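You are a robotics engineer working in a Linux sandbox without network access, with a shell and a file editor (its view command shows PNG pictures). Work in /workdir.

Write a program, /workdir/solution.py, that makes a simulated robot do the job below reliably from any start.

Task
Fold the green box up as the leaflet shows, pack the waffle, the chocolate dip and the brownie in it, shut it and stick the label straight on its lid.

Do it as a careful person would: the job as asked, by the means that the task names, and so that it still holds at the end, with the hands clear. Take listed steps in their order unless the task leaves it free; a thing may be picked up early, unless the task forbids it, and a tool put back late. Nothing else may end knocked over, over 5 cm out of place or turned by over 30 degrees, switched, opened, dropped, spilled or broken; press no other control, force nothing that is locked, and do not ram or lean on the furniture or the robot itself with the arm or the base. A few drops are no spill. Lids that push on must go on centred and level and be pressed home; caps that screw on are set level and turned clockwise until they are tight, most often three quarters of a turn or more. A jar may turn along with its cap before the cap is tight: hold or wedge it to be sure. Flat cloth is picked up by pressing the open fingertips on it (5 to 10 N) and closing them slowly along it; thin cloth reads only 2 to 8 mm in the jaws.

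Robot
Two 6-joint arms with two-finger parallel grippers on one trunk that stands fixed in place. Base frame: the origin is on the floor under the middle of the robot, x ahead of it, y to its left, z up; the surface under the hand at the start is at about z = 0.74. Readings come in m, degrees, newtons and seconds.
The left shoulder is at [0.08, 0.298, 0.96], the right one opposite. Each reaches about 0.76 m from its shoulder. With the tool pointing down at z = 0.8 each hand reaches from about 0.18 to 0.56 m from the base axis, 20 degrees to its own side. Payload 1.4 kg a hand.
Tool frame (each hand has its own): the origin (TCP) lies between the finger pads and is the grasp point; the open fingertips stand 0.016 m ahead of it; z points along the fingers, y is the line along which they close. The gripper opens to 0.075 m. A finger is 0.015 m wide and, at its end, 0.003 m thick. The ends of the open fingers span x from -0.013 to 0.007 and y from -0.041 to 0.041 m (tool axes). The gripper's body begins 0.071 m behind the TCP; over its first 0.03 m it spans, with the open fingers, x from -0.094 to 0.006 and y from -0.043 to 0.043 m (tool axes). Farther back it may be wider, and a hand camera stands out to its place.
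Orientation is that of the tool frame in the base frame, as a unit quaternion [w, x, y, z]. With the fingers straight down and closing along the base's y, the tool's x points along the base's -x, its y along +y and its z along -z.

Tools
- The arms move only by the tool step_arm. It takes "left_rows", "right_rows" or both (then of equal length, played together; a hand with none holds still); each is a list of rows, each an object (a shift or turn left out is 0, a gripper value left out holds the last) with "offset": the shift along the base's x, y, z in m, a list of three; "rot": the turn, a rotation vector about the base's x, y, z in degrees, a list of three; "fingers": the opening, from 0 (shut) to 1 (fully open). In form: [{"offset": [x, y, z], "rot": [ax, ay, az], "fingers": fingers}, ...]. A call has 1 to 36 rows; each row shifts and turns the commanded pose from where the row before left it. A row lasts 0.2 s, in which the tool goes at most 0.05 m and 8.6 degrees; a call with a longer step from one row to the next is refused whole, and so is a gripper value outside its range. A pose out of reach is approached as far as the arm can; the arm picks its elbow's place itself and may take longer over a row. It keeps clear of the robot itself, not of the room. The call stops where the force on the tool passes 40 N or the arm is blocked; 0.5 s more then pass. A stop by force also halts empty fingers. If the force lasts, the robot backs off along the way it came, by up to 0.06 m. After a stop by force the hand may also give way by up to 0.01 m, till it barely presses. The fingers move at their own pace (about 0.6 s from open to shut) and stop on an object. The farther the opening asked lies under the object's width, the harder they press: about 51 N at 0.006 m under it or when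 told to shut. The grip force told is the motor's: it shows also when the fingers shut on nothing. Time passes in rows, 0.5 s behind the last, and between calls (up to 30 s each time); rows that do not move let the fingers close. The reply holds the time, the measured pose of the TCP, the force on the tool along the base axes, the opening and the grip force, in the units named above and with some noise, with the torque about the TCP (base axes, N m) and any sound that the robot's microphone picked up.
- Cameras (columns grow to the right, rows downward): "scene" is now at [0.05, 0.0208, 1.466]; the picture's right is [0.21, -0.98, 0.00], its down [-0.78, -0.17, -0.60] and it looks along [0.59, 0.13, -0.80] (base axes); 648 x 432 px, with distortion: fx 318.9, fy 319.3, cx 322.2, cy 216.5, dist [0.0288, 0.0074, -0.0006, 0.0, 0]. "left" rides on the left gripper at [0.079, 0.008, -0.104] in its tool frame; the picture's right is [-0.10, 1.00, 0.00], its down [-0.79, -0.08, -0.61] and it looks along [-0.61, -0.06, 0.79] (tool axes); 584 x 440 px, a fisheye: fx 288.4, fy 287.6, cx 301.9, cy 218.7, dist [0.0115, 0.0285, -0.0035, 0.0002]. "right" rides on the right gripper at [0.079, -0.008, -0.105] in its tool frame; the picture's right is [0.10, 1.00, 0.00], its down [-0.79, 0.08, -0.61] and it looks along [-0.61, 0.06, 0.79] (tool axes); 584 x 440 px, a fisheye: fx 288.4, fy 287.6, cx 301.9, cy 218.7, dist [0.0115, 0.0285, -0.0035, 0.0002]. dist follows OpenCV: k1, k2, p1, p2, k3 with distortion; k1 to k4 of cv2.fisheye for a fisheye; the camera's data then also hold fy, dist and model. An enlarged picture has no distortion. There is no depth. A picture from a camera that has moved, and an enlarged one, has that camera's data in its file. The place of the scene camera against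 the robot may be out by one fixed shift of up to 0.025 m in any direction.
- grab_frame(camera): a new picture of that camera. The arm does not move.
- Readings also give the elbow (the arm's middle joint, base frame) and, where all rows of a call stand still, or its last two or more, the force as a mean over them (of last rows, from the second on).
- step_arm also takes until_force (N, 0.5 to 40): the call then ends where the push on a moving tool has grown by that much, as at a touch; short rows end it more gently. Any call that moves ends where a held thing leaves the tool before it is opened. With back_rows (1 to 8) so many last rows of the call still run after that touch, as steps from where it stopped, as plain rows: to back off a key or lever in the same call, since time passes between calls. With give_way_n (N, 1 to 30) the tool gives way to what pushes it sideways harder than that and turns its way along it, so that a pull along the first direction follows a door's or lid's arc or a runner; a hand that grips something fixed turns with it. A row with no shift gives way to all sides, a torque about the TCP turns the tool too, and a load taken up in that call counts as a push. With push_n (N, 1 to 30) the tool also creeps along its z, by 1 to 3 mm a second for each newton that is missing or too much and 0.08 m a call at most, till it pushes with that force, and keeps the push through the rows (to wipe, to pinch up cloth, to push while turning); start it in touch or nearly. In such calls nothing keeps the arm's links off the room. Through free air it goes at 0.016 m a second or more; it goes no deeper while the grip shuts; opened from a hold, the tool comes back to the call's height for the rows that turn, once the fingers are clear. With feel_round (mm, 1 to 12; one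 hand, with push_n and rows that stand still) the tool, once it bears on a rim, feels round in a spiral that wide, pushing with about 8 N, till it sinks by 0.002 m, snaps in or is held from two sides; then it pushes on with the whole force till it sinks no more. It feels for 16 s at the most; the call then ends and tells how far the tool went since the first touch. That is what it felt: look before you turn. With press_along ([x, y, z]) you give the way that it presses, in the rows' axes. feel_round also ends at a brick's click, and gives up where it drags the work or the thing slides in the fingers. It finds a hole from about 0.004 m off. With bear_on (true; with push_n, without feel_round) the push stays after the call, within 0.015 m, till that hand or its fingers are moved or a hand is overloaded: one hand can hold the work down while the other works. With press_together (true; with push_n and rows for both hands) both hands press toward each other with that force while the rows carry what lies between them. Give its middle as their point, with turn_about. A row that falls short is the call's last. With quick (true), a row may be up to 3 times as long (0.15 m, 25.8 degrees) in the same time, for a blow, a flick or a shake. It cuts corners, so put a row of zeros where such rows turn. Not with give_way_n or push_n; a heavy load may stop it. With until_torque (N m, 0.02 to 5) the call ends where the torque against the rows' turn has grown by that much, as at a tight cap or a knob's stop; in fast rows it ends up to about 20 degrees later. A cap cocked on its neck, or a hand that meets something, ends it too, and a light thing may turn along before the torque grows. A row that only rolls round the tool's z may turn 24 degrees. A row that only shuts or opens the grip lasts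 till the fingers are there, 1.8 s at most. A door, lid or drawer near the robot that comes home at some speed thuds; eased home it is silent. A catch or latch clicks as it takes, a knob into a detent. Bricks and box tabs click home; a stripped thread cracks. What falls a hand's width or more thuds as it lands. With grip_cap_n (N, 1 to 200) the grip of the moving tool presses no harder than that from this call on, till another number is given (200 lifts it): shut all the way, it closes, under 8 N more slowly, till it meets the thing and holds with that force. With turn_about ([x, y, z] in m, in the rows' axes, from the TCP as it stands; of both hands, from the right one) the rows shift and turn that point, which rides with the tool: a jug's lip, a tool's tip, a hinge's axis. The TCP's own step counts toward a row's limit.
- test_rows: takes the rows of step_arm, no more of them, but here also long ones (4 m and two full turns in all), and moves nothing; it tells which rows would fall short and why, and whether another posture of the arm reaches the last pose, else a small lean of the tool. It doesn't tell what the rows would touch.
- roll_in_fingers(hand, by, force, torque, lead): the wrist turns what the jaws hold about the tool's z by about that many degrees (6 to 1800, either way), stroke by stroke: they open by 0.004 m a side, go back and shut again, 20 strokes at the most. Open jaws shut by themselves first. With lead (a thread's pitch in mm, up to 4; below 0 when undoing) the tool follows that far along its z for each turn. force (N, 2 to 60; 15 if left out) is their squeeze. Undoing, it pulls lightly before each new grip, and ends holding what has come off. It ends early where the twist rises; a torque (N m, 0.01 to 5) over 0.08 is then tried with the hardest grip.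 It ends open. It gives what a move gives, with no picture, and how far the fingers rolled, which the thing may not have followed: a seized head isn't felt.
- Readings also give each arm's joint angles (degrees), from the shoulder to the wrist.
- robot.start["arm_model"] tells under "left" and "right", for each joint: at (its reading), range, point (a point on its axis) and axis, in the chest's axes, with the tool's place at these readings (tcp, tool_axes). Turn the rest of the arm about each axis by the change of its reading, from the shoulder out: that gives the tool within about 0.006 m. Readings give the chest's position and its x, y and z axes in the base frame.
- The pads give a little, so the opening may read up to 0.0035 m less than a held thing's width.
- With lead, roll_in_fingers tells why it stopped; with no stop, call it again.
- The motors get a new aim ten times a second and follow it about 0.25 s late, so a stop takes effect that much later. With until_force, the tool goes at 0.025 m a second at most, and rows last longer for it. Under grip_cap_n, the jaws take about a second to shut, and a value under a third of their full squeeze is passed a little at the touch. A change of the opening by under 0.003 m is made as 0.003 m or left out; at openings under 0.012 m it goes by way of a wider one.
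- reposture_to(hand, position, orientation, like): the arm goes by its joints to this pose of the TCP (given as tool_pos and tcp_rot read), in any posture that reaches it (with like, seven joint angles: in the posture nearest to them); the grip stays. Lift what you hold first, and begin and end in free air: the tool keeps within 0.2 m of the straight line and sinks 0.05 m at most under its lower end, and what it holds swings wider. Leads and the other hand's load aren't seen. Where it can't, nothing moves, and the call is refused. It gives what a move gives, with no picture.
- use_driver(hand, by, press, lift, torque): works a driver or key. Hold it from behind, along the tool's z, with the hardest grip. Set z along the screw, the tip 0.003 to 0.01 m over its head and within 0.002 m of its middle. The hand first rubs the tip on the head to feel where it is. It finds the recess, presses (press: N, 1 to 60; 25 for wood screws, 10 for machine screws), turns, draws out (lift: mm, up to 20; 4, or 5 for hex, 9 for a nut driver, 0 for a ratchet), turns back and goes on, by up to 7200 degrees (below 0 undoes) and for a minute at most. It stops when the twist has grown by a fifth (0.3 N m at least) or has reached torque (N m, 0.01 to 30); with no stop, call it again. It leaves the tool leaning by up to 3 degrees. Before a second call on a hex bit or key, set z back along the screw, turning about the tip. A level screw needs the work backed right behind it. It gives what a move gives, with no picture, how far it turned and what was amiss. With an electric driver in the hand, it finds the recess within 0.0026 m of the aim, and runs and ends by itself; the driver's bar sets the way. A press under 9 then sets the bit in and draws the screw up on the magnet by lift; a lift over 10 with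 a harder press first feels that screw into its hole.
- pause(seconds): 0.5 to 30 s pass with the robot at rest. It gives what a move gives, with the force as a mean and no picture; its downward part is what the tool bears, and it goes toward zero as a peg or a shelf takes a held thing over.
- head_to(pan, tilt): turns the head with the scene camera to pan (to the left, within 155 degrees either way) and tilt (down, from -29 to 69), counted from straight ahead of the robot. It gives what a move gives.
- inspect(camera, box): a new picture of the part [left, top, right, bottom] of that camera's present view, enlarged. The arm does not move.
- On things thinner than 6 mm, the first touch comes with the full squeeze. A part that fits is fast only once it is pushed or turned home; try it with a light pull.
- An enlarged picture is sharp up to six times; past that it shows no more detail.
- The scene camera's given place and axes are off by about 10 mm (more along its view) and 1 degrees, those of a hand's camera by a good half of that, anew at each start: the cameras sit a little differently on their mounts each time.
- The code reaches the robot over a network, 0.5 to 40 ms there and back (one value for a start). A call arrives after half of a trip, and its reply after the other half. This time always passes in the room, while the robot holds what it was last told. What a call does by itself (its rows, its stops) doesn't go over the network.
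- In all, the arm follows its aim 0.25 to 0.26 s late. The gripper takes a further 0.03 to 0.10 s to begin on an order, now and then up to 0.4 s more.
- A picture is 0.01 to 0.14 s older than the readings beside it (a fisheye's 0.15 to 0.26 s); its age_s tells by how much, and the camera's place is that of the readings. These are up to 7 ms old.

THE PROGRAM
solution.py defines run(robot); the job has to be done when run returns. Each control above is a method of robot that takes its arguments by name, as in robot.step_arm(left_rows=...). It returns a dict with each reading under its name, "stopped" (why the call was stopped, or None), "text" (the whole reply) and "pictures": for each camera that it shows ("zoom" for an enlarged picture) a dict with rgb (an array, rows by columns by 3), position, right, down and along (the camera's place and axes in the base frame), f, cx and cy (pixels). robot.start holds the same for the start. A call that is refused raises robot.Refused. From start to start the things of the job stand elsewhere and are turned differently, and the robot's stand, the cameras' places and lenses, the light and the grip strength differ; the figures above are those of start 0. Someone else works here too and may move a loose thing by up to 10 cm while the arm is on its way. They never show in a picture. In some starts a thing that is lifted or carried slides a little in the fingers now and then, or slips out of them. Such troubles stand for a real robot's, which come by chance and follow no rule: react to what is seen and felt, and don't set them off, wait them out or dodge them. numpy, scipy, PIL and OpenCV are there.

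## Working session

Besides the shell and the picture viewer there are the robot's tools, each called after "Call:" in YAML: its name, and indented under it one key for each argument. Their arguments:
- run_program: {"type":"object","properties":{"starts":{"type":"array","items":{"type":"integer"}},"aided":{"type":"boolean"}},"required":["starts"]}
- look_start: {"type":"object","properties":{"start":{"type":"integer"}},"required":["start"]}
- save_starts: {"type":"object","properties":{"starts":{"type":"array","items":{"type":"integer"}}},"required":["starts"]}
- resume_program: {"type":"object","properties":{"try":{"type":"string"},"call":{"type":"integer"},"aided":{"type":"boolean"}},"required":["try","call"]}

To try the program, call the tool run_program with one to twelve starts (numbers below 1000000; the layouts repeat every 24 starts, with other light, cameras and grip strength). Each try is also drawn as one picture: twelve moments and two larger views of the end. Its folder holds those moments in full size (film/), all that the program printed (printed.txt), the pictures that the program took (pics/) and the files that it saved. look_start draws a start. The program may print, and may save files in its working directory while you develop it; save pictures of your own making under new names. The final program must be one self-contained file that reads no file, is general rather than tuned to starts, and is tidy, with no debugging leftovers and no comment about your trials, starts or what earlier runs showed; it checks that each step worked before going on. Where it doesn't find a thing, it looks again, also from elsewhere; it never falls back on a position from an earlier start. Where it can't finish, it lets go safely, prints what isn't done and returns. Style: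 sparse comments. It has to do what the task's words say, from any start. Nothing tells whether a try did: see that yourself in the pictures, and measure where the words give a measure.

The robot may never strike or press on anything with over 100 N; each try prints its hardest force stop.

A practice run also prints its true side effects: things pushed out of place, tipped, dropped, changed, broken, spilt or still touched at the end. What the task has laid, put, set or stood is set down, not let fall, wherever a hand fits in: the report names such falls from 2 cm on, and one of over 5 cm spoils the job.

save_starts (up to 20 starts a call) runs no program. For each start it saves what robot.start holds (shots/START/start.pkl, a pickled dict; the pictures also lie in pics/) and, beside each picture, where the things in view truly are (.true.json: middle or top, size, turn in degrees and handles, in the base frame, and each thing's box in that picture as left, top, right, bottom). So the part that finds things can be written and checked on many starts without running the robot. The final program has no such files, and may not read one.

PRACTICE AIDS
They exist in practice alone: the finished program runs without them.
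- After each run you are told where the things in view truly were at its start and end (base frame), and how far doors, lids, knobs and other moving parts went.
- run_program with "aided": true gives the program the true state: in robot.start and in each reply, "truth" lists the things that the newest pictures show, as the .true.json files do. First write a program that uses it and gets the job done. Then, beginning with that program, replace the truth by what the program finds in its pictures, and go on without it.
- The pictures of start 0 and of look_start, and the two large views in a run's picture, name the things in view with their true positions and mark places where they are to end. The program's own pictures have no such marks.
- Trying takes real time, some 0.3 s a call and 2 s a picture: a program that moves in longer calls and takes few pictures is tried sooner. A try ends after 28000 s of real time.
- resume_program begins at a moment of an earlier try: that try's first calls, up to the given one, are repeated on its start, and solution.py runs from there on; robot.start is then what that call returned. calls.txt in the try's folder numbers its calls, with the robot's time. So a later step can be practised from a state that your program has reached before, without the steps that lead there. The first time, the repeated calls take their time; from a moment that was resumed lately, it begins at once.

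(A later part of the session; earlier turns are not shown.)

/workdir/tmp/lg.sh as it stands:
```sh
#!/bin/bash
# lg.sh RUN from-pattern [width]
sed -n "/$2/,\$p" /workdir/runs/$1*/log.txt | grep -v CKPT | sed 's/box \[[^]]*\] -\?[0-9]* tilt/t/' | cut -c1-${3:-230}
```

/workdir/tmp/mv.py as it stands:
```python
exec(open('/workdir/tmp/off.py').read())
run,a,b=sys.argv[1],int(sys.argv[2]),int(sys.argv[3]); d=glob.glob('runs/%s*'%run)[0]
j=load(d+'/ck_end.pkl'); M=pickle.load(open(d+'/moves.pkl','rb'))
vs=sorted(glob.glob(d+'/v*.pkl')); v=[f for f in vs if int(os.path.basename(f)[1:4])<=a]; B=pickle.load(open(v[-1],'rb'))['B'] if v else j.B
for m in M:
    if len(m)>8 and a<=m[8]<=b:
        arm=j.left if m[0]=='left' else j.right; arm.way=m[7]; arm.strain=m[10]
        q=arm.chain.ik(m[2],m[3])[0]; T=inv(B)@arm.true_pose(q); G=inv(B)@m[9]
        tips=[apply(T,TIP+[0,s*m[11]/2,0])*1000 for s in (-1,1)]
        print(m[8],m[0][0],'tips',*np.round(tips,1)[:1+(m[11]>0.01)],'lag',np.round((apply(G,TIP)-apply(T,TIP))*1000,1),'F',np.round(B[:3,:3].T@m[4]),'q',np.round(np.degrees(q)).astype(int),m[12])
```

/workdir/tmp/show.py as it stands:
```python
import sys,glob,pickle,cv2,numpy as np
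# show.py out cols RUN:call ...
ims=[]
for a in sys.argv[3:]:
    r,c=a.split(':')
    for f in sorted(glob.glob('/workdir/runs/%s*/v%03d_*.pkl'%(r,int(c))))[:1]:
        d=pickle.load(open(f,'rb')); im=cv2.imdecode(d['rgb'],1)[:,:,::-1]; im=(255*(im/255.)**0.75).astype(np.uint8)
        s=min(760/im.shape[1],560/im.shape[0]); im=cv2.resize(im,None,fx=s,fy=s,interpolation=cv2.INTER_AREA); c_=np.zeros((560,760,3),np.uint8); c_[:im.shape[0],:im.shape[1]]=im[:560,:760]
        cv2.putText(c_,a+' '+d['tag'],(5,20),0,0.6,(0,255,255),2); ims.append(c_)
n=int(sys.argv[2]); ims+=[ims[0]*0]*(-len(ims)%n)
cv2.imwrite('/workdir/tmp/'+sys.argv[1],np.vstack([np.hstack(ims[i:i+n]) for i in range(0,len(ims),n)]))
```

```bash
cd /workdir && f() { python3 tmp/mv.py $1 $2 $3 | grep " l " | sed 's/ q \[[^]]*\]//' | cut -c1-150; echo; }; f 074_start0 282 287; f 074_start9 269 275; f 074_start19 255 261; f 074_start2 252 258; f 074_start13 352 358; tmp/lg.sh 074_start6 "== lock_sides" 200 | sed 's/(the readings.*//; s/feL=.*oL=/oL=/; s/feR=[0-9?]* beR=[0-9?]* //' | head -9; python3 tmp/mv.py 074_start0 234 250 | grep " r " | sed 's/ q \[[^]]*\]//' | cut -c1-150
```

```text
282 l tips [-212.2  -10.9   77. ] [-225.8  -11.    73.5] lag [ 0.1  6.  -2.3] F [ 0. -0.  3.] 
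283 l tips [-107.1  -10.2  110.5] [-161.1  -10.8   79.4] lag [-0.7  5.5  1.5] F [-3.  5. -1.] iL=12 tL=47
284 l tips [-71.7 -11.9  94.5] [-125.7  -12.4   63.2] lag [-1.8  7.2  4. ] F [-3.  2.  3.] iL=17 tL=60 oL=75 wL=-3
285 l tips [-72.4 -11.6  77.1] [-117.1  -12.9   52.2] lag [12.1  7.3 -7.2] F [-3. -1.  9.] tL=74 iL=19 oL=76
286 l tips [-63.2  -3.3  45.8] [-113.3   -3.1   53.7] lag [ -5.4  -1.8 -31.4] F [-0. -8. 19.] iL=112 tL=16 oL=84
287 l tips [-63.   -2.8  49. ] [-113.7   -2.9   57.7] lag [ 0.1 -0.3 -3.6] F [-1. -2. -1.] iL=105 tL=22 beL=92

269 l tips [-210.4   -7.9   78.5] [-223.9   -8.    74.9] lag [1.6 3.  1.3] F [-1.  0.  2.] 
270 l tips [-108.6   -4.5  113. ] [-161.7   -4.3   81.8] lag [ 0.3 -0.6 -0.9] F [-2. -1.  0.] iL=11 tL=34
271 l tips [-76.   -5.9  97. ] [-128.9   -5.6   65.6] lag [2.  0.7 1.6] F [-3.  1.  4.] tL=51 iL=18 oL=78 wL=-4
272 l tips [-69.8  -4.5  69.7] [-113.6   -5.4   44.7] lag [ 9.  -0.   0.3] F [-3. -1.  8.] tL=79 iL=22 oL=80
273 l tips [-62.6  -0.8  16.1] [-112.2   -0.6   22.8] lag [-6.2 -4.3 -1.1] F [-1. -2.  3.] iL=107 oL=88 feL=90 tL=40 beL=90
274 l tips [-93.9  -1.2  16.4] [-108.8   -1.8   19.2] lag [ 7.7 -3.5  0.5] F [-7. -3.  6.] oL=90 iL=120 tL=60
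275 l tips [-93.9  -1.1  16.5] [-108.8   -1.7   19.3] lag [ 7.7 -3.6  0.4] F [-7. -3.  7.] 

255 l tips [-201.6   -9.8   81.7] [-215.2   -9.8   78.2] lag [-0.1  4.8  1.7] F [-0.  0.  1.] 
256 l tips [-106.6   -8.3  113.4] [-159.9   -8.    82.5] lag [-1.6  3.2 -1.4] F [-1.  0.  1.] iL=10 tL=39
257 l tips [-72.5  -8.8  96.9] [-125.5   -8.9   65.8] lag [-1.5  3.8  1.6] F [-3.  1.  3.] tL=56 iL=16 oL=78 wL=-4
258 l tips [-67.9  -8.2  72. ] [-111.9   -9.1   47.4] lag [ 7.3  3.6 -2.2] F [-4. -2.  9.] tL=78 iL=24 oL=80
259 l tips [-54.4   4.9  24.9] [-104.2    5.3   30.9] lag [-14.3 -10.1  -9.6] F [ 0. -1.  3.] iL=111 feL=90 oL=88 beR=97 feR=87 tL=35 oR=32 beL=90
260 l tips [-87.2   1.2  22.2] [-102.8    1.1   25.2] lag [ 1.3 -6.1 -5.4] F [-6. -2.  8.] iL=122 oL=90 tL=58
261 l tips [-87.1   1.1  22.1] [-102.7    1.1   25.1] lag [ 1.3 -6.1 -5.3] F [-6. -3.  7.] 

252 l tips [-212.6   -9.1   73. ] [-226.1   -9.1   69.4] lag [1.8 4.1 3.5] F [-0. -0.  2.] 
253 l tips [-108.    -6.8  108.7] [-162.1   -6.5   77.5] lag [0.2 1.6 3.4] F [-2.  2.  0.] iL=8 tL=43 oL=68
254 l tips [-66.9 -10.   94.9] [-120.3   -9.4   62.2] lag [-6.8  4.7  4.3] F [-1.  0.  3.] tL=53 iL=11 oL=86
255 l tips [-63.8 -10.4  69.4] [-108.2  -10.7   43.7] lag [3.4 5.5 1. ] F [-4. -1. 11.] tL=79 iL=16
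256 l tips [-60.8  -9.4   8.9] [-110.4   -8.2   15.7] lag [-8.   3.8  6. ] F [-1. -2.  2.] iL=51 oL=90 feR=86 tL=98
257 l tips [-92.2  -7.3  12.3] [-107.    -7.9   14.8] lag [6.  2.6 4.8] F [-5. -3.  9.] iL=112 feL=90 tL=68 beL=90
258 l tips [-92.2  -7.2  12.4] [-106.9   -7.8   14.8] lag [5.9 2.5 4.8] F [-6. -2.  7.] 

352 l tips [-215.5  -12.2   68.1] [-229.1  -12.2   64.4] lag [-1.6  7.2  2.1] F [-1. -0.  2.] 
353 l tips [-104.8   -9.6  112.8] [-158.6   -9.1   81.2] lag [-3.1  4.3 -0.5] F [-1. -1.  1.] iL=5 tL=49
354 l tips [-66.8 -15.5  95.5] [-120.3  -15.3   63.3] lag [-6.9 10.4  3.5] F [-2. -0.  3.] iL=9 tL=62 oL=80
355 l tips [-65.6 -15.2  68.7] [-109.1  -16.    44.1] lag [ 4.7 10.6  1.1] F [-5. -2. 10.] tL=80 iL=13 oL=88
356 l tips [-62.  -10.8  12.5] [-111.4  -10.    19.6] lag [-6.9  5.4  2.3] F [-1. -3.  2.] iL=50 oL=90 feR=86 tL=99 oR=30
357 l tips [-93.3  -8.   16.4] [-108.6   -8.5   19.3] lag [7.3 3.3 0.5] F [-6. -3.  8.] iL=110 feL=90 tL=70 beL=90 oR=28
358 l tips [-93.2  -7.9  16.4] [-108.4   -8.5   19.3] lag [7.2 3.2 0.5] F [-5. -3.  7.] 

[260] == lock_sides
[278] look back [420. 112.] -91 F=92 B=92 lid=-1 oL=31? tL=29? iL=4? oR=31 tR=28 iR=3 wR=1
[285] shut t 0 | oL=90 tL=63 iL=117 oR=31 tR=28 iR=3 l tip [-101.7   -4.    18.2] err [-8.   1.  -0.1] F [-6. -3.  6.] w16
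[288] down 0 t 0 | oL=90 tL=62 iL=118 oR=31 tR=28 iR=3 l tip [-100.3   -5.2   19.9] err [-0.3 -0.2 -2.1] F [ 1.  1. 16.] w9
[290] leaned 0 t 0 | oL=90 tL=62 iL=118 oR=24 tR=28 iR=3 l tip [-100.    10.3   18.2] err [ -0.  -16.7   1.2] F [-2. -8. 17.] w9
[291] palm 0 t 0 | oL=90 tL=62 iL=117 oR=22 tR=28 iR=3 l tip [-99.6  15.1  15.3] err [  0.4 -11.9   5.3] F [ -3. -14.  32.] w9
[298] look outerL [429. 109.] -96 F=91 B=91 lid=-1 oL=52? tL=42? iL=70? wL=-4? oR=21 tR=28 iR=2 wR=1
[305] shut t 0 | oL=19 tL=65 iL=111 oR=19 tR=28 iR=2 l tip [-100.6  -12.8   14.9] err [-7.  -7.8 -3.5] F [-5. -5.  7.] w9
[308] down 0 t 0 | oL=21 tL=65 iL=111 oR=18 tR=28 iR=2 l tip [-98.  -13.4  15.2] err [ 2.  -8.4 -6.8] F [ 1.  2. 12.] w3
234 r tips [116.6 106.9  40. ] [ 86.6 106.7  39.8] lag [-0.8  1.4 -2.8] F [0. 1. 0.] 
235 r tips [114.6 110.1  38.4] [ 84.6 110.2  38.5] lag [ 1.2 -2.  -1.4] F [ 2. -4.  2.] 
236 r tips [114.7 109.6  36.2] [ 84.7 109.8  36.3] lag [ 1.1 -1.6  0.8] F [ 3. -5.  1.] 
237 r tips [114.8 110.7  42.7] [ 84.8 110.9  42.8] lag [ 1.  -2.6 -5.7] F [ 1. -3. -1.] 
238 r tips [116.7 107.   37.4] [ 86.7 107.1  37.3] lag [-0.9  1.1 -0.2] F [-3.  3.  0.] 
239 r tips [103.1 105.1  31.6] lag [-1.2  3.   5.5] F [-3.  3.  0.] beR=90
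240 r tips [99.8 94.1 40.4] lag [2.3 1.  6.1] F [-1.  8. -7.] B=11
241 r tips [102.6  77.2  45.3] lag [-1.7  3.2  7.1] F [-3. 14. -4.] beR=91 B=18
242 r tips [100.9  62.2  49.7] lag [-3.4  3.1  4.9] F [-2. 12. -1.] beR=95 B=28
243 r tips [97.9 49.9 52. ] lag [-3.9  0.6  0.6] F [-2. 12.  3.] beR=99 B=38
244 r tips [93.6 37.6 51.7] lag [-3.1 -0.5 -5.2] F [-1.  8. 11.] beR=103 B=50
245 r tips [91.9 17.1 45.5] lag [-2.8  9.4 -7.2] F [-1.  6. 12.] B=68
246 r tips [92.  12.6 43.3] lag [ -3.2   8.3 -11. ] F [-3.  4. 13.] beR=102 B=72
247 r tips [99.7 10.3 43.3] lag [-0.9  1.6 -0. ] F [-1. -1. 17.] beR=95 B=74
```

```bash
cd /workdir && python3 tmp/mv.py 074_start0 248 262 | cut -c1-170; python3 tmp/show.py tmp/out.jpg 3 074_start0:251 074_start0:256 074_start0:261 074_start13:453 074_start13:477 074_start2:416
```

```text
248 l tips [-22.7  13.9   5. ] lag [-1.3 -2.6 -1.8] F [ 1.  1. -2.] q [ 22  32 127 -18  85  31] 
249 l tips [-55.9 -45.  103.9] lag [-4.  -4.6 -3.7] F [ 2.  2. -1.] q [ 21   2 139  -1  83  29] 
250 l tips [-395.4 -172.   226.8] lag [ 2.4 -2.3  5.2] F [ 1. -3. -1.] q [-42   5  99  75  88 -16] 
252 r tips [101.8  10.   43.6] lag [-1.9 -0.2 -0.4] F [ 1. -0. -0.] q [ 45  38 101  12 123  45] 
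253 r tips [112.1   8.7  44.7] [88.  13.1 44.3] lag [-1.4 -0.8 -1.3] F [-0. -0. -1.] q [ 45  38 101  13 123  45] B=30 lid=-1
254 r tips [ 98.9 -35.8  99.1] [ 74.8 -31.7  98.9] lag [ 2.8 -0.9 -2.8] F [-2.  2. -1.] q [ 51  28 103  23 125  50] F=90
255 r tips [ 560.9 -206.5  230.2] [ 539.2 -195.1  230. ] lag [-3.1 -2.4  1.8] F [-1. -1. -2.] q [-41   5  98  76  90 -16] 
257 l tips [-28.8  -2.5  65.7] lag [  2.4   8.9 -58.7] F [-1.  0. -1.] q [ 21  20 125  -1  79  23] F=92
258 l tips [-30.1  -6.3  63.5] lag [1.9 3.7 1.9] F [ 0.  0. -1.] q [ 21  20 125   0  79  23] B=32
259 l tips [-24.7  -6.9  65.6] [-36.   -5.4  61.6] lag [2.2 3.5 1.8] F [ 0.  1. -2.] q [ 21  20 125   0  79  22] 
260 l tips [-43.4 -25.5 124.7] [-54.6 -23.8 120.7] lag [-0.8 -4.6 -8.1] F [2. 2. 1.] q [ 19   6 127   9  78  21] 
262 l tips [20.3 70.6  8.6] lag [ 4.2  5.  -1.6] F [-0.  1.  3.] q [ 23  44 101  -1  77  18] 
```

View /workdir/tmp/out.jpg

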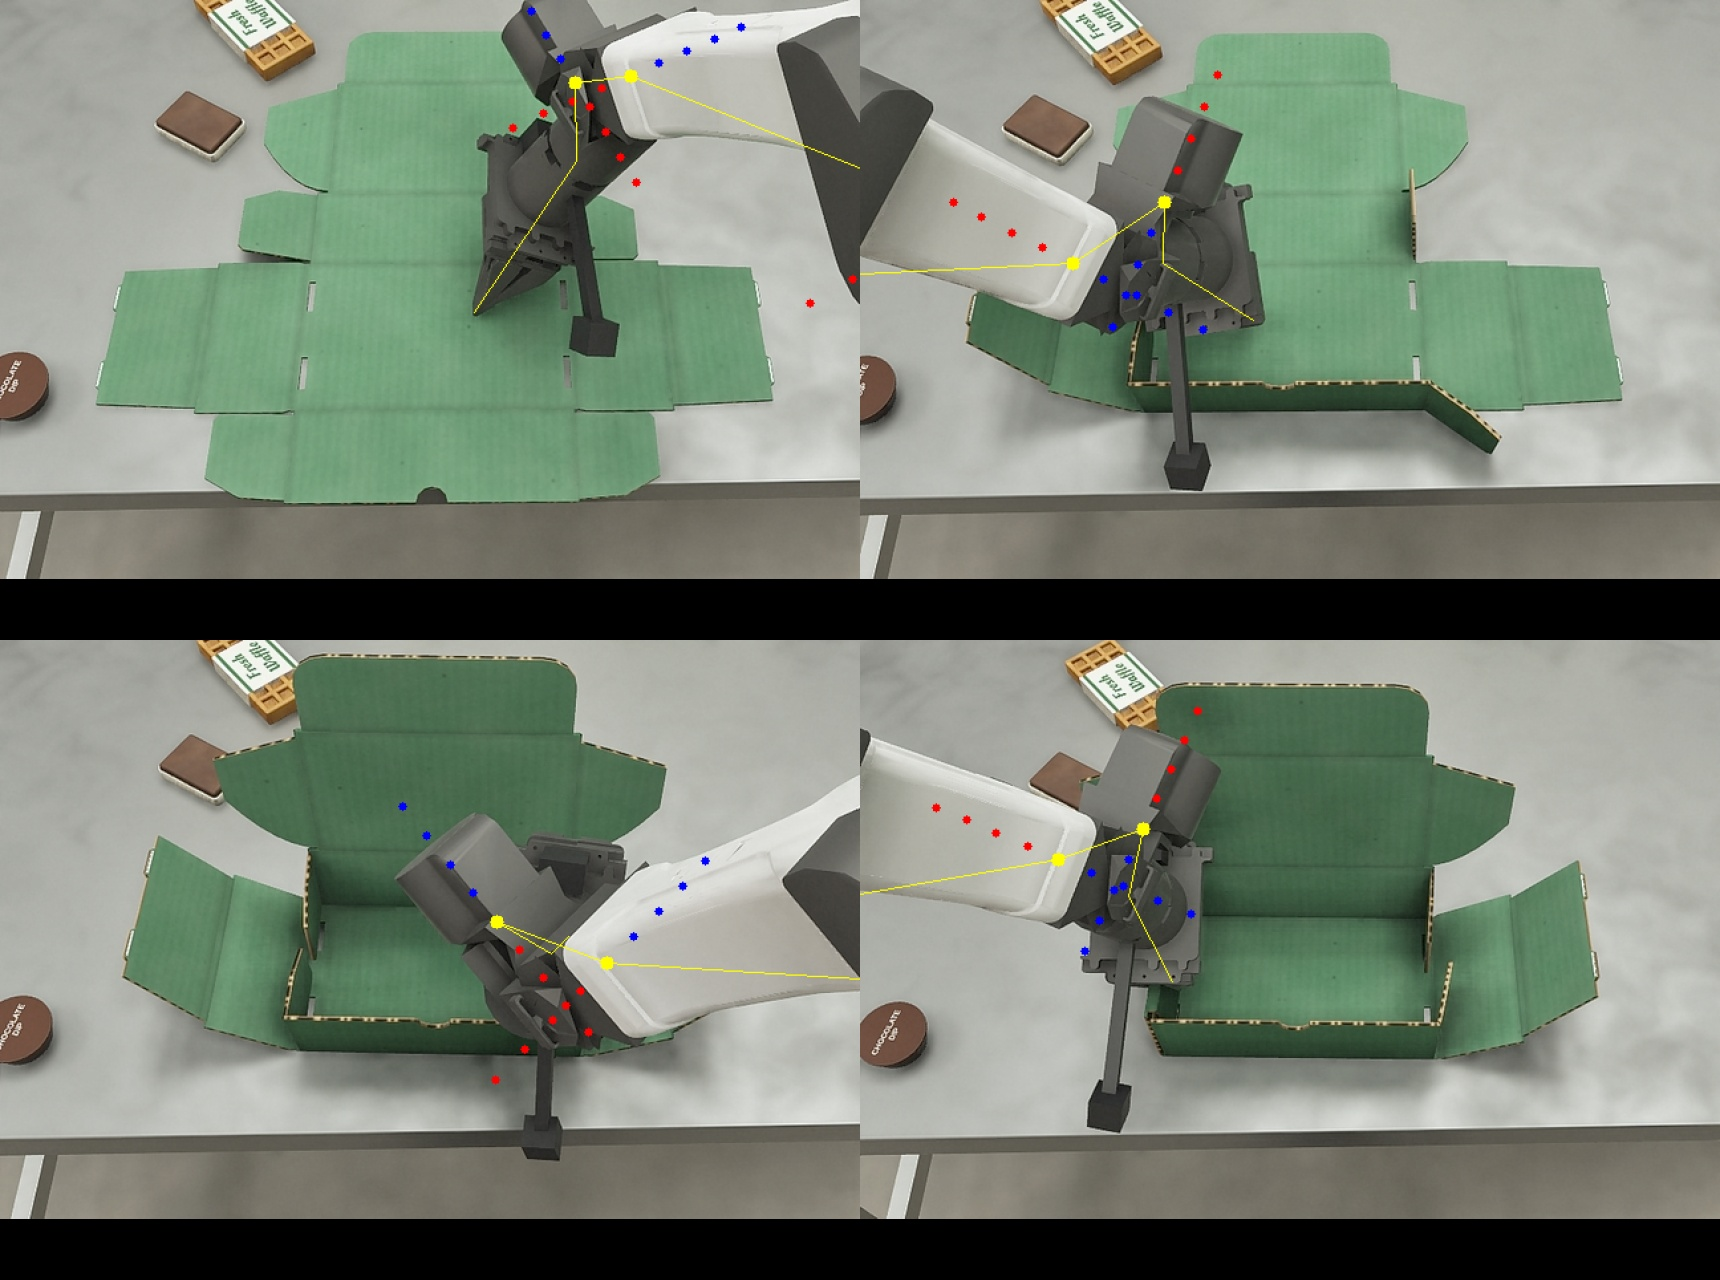

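```bash
cd /workdir && ls && wc -l src/*.py exp/aid.py && cat build.sh && cat src/00_head.py src/10_model.py
```

```text
__pycache__
build.sh
exp
last.sh
pics
runs
shots
solution.py
src
src_bak_050
src_bak_065
src_bak_070
src_bak_071
src_bak_073
start0
tmp
  143 src/00_head.py
  159 src/10_model.py
  339 src/20_arm.py
  127 src/30_calib.py
  151 src/50_job.py
   54 src/55_slide.py
  158 src/56_food.py
   70 src/57_layout.py
  269 src/60_fold.py
  115 src/70_lid.py
   77 src/75_label.py
  145 src/80_main.py
   57 exp/aid.py
 1864 total
#!/bin/bash
# ./build.sh exp/x.py [checkpoint.pkl]
cd /workdir; (for f in src/*.py exp/dev.py $1; do cat $f; echo; echo; done
if [ -n "$2" ]; then python3 -c "
import base64,zlib,pickle,sys
b=open('$2','rb').read(); print('CK=%r'%base64.b64encode(zlib.compress(b)).decode()); print('resume at call',pickle.loads(b)[0],file=sys.stderr)"; fi) > solution.py; python3 -m py_compile solution.py && echo built
import re
from contextlib import suppress
from itertools import chain, islice

import numpy as np
import cv2
from scipy.ndimage import map_coordinates
from scipy.optimize import least_squares
from scipy.spatial import cKDTree
from scipy.spatial.transform import Rotation

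HANDS = ("left", "right")
TABLE = 0.74


# ---------------------------------------------------------------- geometry

def unit(v):
    v = np.asarray(v, float)
    return v / (np.linalg.norm(v) + 1e-12)


def expm(w):
    return cv2.Rodrigues(np.asarray(w, float))[0]


def logm(R):
    return Rotation.from_matrix(R).as_rotvec()


def rx(deg):
    return expm([np.radians(deg), 0, 0])


def ry(deg):
    return expm([0, np.radians(deg), 0])


def rz(deg):
    return expm([0, 0, np.radians(deg)])


def pose(p=(0, 0, 0), R=None):
    T = np.eye(4)
    T[:3, 3] = p
    if R is not None:
        T[:3, :3] = R
    return T


def inv(T):
    return pose(-T[:3, :3].T @ T[:3, 3], T[:3, :3].T)


def apply(T, P):
    return np.asarray(P, float) @ T[:3, :3].T + T[:3, 3]


def hinge(point, axis, rad):
    R = expm(np.asarray(axis, float) * rad)
    return pose(point - R @ point, R)


def blend(A, B, s):
    turn = logm(B[:3, :3] @ A[:3, :3].T)
    return pose(A[:3, 3] + s * (B[:3, 3] - A[:3, 3]), expm(s * turn) @ A[:3, :3])


def gap(A, B):
    return np.linalg.norm(B[:3, 3] - A[:3, 3]), np.degrees(np.linalg.norm(logm(B[:3, :3] @ A[:3, :3].T)))


def polar(degrees, radius):
    return radius * np.cos(np.radians(degrees)), radius * np.sin(np.radians(degrees))


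def tan(degrees):
    return np.tan(np.radians(degrees))


def wrap(deg):
    return (deg + 180.0) % 360.0 - 180.0


def read_pose(reply, hand):
    w, x, y, z = reply[hand + "_tcp_rot"]
    return pose(reply[hand + "_tool_pos"], Rotation.from_quat([x, y, z, w]).as_matrix())


DOWN = np.diag([-1.0, 1.0, -1.0])
REAL_JOINTS = [0, 1, 3, 4, 5, 6]


def read_joints(reply, hand):
    return np.radians(np.array(reply[hand + "_joint angles"], float)[REAL_JOINTS])


class Chain:
    """Kinematics of one arm, in the base frame."""

    def __init__(self, start, hand):
        m = start["arm_model"][hand]
        chest = pose(start["chest position"], np.array(start["chest axes"], float).T)
        self.zero = np.radians(np.array(m["at"], float)[REAL_JOINTS])
        self.low, self.high = np.radians(np.array(m["range"], float)[REAL_JOINTS]).T
        self.points = apply(chest, np.array(m["point"], float)[REAL_JOINTS])
        self.axes = np.array([chest[:3, :3] @ unit(a) for a in np.array(m["axis"], float)[REAL_JOINTS]])
        R = Rotation.from_matrix(np.array(m["tool_axes"], float).T).as_matrix()
        self.home = chest @ pose(m["tcp"], R)

    def frames(self, q):
        T, points, axes = np.eye(4), np.zeros((6, 3)), np.zeros((6, 3))
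        for i in range(6):
            points[i] = T[:3, :3] @ self.points[i] + T[:3, 3]
            axes[i] = T[:3, :3] @ self.axes[i]
            T = T @ hinge(self.points[i], self.axes[i], q[i] - self.zero[i])
        return T @ self.home, points, axes

    def fk(self, q):
        return self.frames(q)[0]

    def jacobian(self, q):
        T, points, axes = self.frames(q)
        return T, np.vstack([np.cross(axes, T[:3, 3] - points).T, axes.T])

    def ik(self, goal, q, margin=(0.0, 0.0), stiff=0.15):
        low, high = self.low + margin[0], self.high - margin[1]
        q = np.array(q, float)
        weight = np.array([1, 1, 1, stiff, stiff, stiff])
        for _ in range(40):
            T, J = self.jacobian(q)
            e = np.r_[goal[:3, 3] - T[:3, 3], logm(goal[:3, :3] @ T[:3, :3].T)] * weight
            J = J * weight[:, None]
            for _ in range(3):
                dq = np.linalg.solve(J.T @ J + 2e-5 * np.eye(6), J.T @ e)
                stuck = ((q <= low) & (dq < 0)) | ((q >= high) & (dq > 0))
                if not stuck.any():
                    break
                J[:, stuck] = 0
            before, q = q, np.clip(q + dq * min(1.0, 0.35 / (np.abs(dq).max() + 1e-9)), low, high)
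            if np.abs(q - before).max() < 5e-5:
                break
        return q, np.abs(e).max()
# ---------------------------------------------------------------- the box
# Box frame: origin in the middle of its floor, x to its right, y toward the lid, z up.

def mirrored(points, sx=1, sy=1):
    return [(sx * x, sy * y) for x, y in points][::sx * sy]


def box_panels():
    """name: (parent, point on the crease, axis of folding, outline), in mm on the flat blank."""
    ear = [(100, 65), (152.5, 65), (156.3, 68.8), (156.3, 110.7), (131, 125), (100, 127)]
    wing = [(92.2, 132.7), (101.5, 133.7), (110.5, 137.5), (120.3, 144.3), (131.5, 155.5), (143, 171),
            (150.3, 182.5), (150.3, 221.5), (92.2, 242.5)]
    corner = [(87, 249.1), (87, 289), (85, 297.5), (79.5, 305.5), (73.5, 309.2), (65, 311)]
    notch = [(-11, -129.3), (-9.5, -123.6), (-5.5, -119.6), (0, -118.1), (5.5, -119.6), (9.5, -123.6), (11, -129.3)]

    def rect(x0, x1, y0, y1):
        return [(x0, y0), (x1, y0), (x1, y1), (x0, y1)]

    panels = {
        "floor": (None, (0, 0), (1, 0), rect(-103.3, 103.3, -61.6, 61.6)),
        "front": ("floor", (0, -61.6), (-1, 0), [(-100, -129.3)] + notch + [(100, -129.3), (100, -61.6), (-100, -61.6)]),
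        "back": ("floor", (0, 61.6), (1, 0), rect(-100, 100, 61.6, 129.7)),
        "lid": ("back", (0, 129.7), (1, 0), rect(-92.2, 92.2, 129.7, 249.1)),
        "tuck": ("lid", (0, 249.1), (1, 0), corner + mirrored(corner, -1)),
    }
    for s, side in ((-1, "L"), (1, "R")):
        axis = (0, -s)
        panels["fear" + side] = ("front", (100 * s, 0), axis, mirrored(ear, s, -1))
        panels["bear" + side] = ("back", (100 * s, 0), axis, mirrored(ear, s))
        panels["wing" + side] = ("lid", (92.2 * s, 0), axis, mirrored(wing, s))
        panels["outer" + side] = ("floor", (103.3 * s, 0), axis, mirrored(rect(103.3, 171.3, -62.7, 62.7), s))
        panels["top" + side] = ("outer" + side, (171.3 * s, 0), axis, mirrored(rect(171.3, 178.1, -58.2, 58.2), s))
        panels["inner" + side] = ("top" + side, (178.1 * s, 0), axis,
                                  mirrored([(178.1, -58.2), (242.5, -55.5), (242.5, 55.5), (178.1, 58.2)], s))
    return {name: (parent, np.array([*point, 0]) / 1000, np.array([*axis, 0.0]),
                   np.array([(x, y, 0) for x, y in outline]) / 1000)
            for name, (parent, point, axis, outline) in panels.items()}


PANELS = box_panels()
CREASES = [name for name in PANELS if name != "floor"]
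CARD = 0.0016


def panel_poses(T, angles):
    poses = {}
    for name, (parent, point, axis, _) in PANELS.items():
        poses[name] = T if parent is None else poses[parent] @ hinge(point, axis, np.radians(angles.get(name, 0.0)))
    return poses


def inside(outline, P):
    x, y = P[:, 0, None], P[:, 1, None]
    a, b = outline, np.roll(outline, -1, 0)
    dy = np.where(b[:, 1] == a[:, 1], 1e-12, b[:, 1] - a[:, 1])
    crossing = ((a[:, 1] > y) != (b[:, 1] > y)) & (x < a[:, 0] + (y - a[:, 1]) * (b[:, 0] - a[:, 0]) / dy)
    return crossing.sum(1) % 2 == 1


def edge_samples(step=0.005):
    """Points along every panel's outline: place, direction, panel, and whether it is a cut edge."""
    points, tangents, owners = [], [], []
    for k, (_, _, _, outline) in enumerate(PANELS.values()):
        for a, b in zip(outline, np.roll(outline, -1, 0)):
            n = int(round(np.linalg.norm(b - a) / step))
            for i in range(n):
                points.append(a + (b - a) * (i + 0.5) / n)
                tangents.append(unit(b - a))
                owners.append(k)
    points, tangents = np.array(points), np.array(tangents)
    outward = np.cross(tangents, [0, 0, 1.0])
    cut = ~np.any([inside(p[3], points + 0.001 * outward) for p in PANELS.values()], 0)
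    open_edge = ~np.any([inside(p[3], points + 0.006 * outward) for p in PANELS.values()], 0)
    return points, tangents, outward, np.array(owners), cut, open_edge


EDGE_POINT, EDGE_ALONG, EDGE_OUT, EDGE_OWNER, EDGE_CUT, EDGE_OPEN = edge_samples()
UPRIGHT = {name: 0.0 if name.startswith(("lid", "tuck", "wing")) else 90.0 for name in CREASES}


def grid(xs, ys):
    return np.array([(x, y, 0) for x in xs for y in ys], float)


def face_samples(outline, step=0.008):
    P = grid(*(np.linspace(a + 2e-4, b - 2e-4, int((b - a) / step) + 2) for a, b in zip(outline.min(0)[:2], outline.max(0)[:2])))
    return P[inside(outline, P)]


FACES = {name: face_samples(panel[3]) for name, panel in PANELS.items()}


def box_points(B, angles):
    return np.concatenate([apply(T, FACES[name]) for name, T in panel_poses(B, angles).items()])


# ---------------------------------------------------------------- cameras

class View:
    """A picture with its camera; T maps camera axes (right, down, along) to the base frame."""

    def __init__(self, picture):
        self.rgb = np.asarray(picture["rgb"])
        R = np.array([picture["right"], picture["down"], picture["along"]], float).T
        self.T = pose(picture["position"], Rotation.from_matrix(R).as_matrix())
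        self.f = np.array([picture["f"], picture.get("fy", picture["f"])], float)
        self.c = np.array([picture["cx"], picture["cy"]], float)
        self.model = picture.get("model")
        self.dist = np.array(picture.get("dist", np.zeros(5)), float)
        self.size = np.array(self.rgb.shape[1::-1])
        self.smooth = cv2.GaussianBlur(self.rgb.astype(np.float32), (0, 0), 0.7)
        r, g, b = np.moveaxis(self.smooth, -1, 0)
        self.light = (r + g + b) / 3
        self.green = g - (r + b) / 2
        self.greenness = np.minimum(g - r, 1.6 * (g - b)) / (g + 12)

    def project(self, P, T=None):
        T = self.T if T is None else T
        d = (np.asarray(P, float) - T[:3, 3]) @ T[:3, :3]
        k = self.dist
        if self.model == "fisheye":
            r = np.hypot(d[..., 0], d[..., 1]) + 1e-12
            t = np.minimum(np.arctan2(r, d[..., 2]), 1.7)
            m = d[..., :2] * (t * (1 + t**2 * (k[0] + t**2 * (k[1] + t**2 * (k[2] + t**2 * k[3])))) / r)[..., None]
        else:
            m = d[..., :2] / np.maximum(d[..., 2:], 1e-3)
            if self.model:
                x, y = m[..., 0], m[..., 1]
                r2 = np.minimum(x * x + y * y, 3.0)
                s = 1 + r2 * (k[0] + r2 * (k[1] + r2 * k[4]))
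                m = np.stack([x * s + 2 * k[2] * x * y + k[3] * (r2 + 2 * x * x),
                              y * s + k[2] * (r2 + 2 * y * y) + 2 * k[3] * x * y], -1)
        return m * self.f + self.c

    def rays(self, pixels):
        m = ((np.asarray(pixels, float) - self.c) / self.f).reshape(-1, 1, 2)
        if self.model == "fisheye":
            m = cv2.fisheye.undistortPoints(m, np.eye(3), self.dist[:4])
        elif self.model:
            m = cv2.undistortPoints(m, np.eye(3), self.dist)
        d = np.c_[m.reshape(-1, 2), np.ones(len(m))] @ self.T[:3, :3].T
        return d / np.linalg.norm(d, axis=1, keepdims=True)

    def on_plane(self, pixels, z):
        d = self.rays(pixels)
        return self.T[:3, 3] + d * ((z - self.T[2, 3]) / np.minimum(d[:, 2], -1e-3))[:, None]

    def within(self, pixels, border=3):
        ok = np.all((pixels > border) & (pixels < self.size - 1 - border), -1)
        if self.model == "fisheye":
            ok &= np.linalg.norm((pixels - self.c) / self.f, axis=-1) < 1.02
        return ok

    def sample(self, layer, pixels):
        return map_coordinates(layer, [pixels[..., 1], pixels[..., 0]], order=1, mode="nearest")


def nudge(T, x):
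    return pose(T[:3, 3] + x[:3], expm(x[3:6]) @ T[:3, :3])
```

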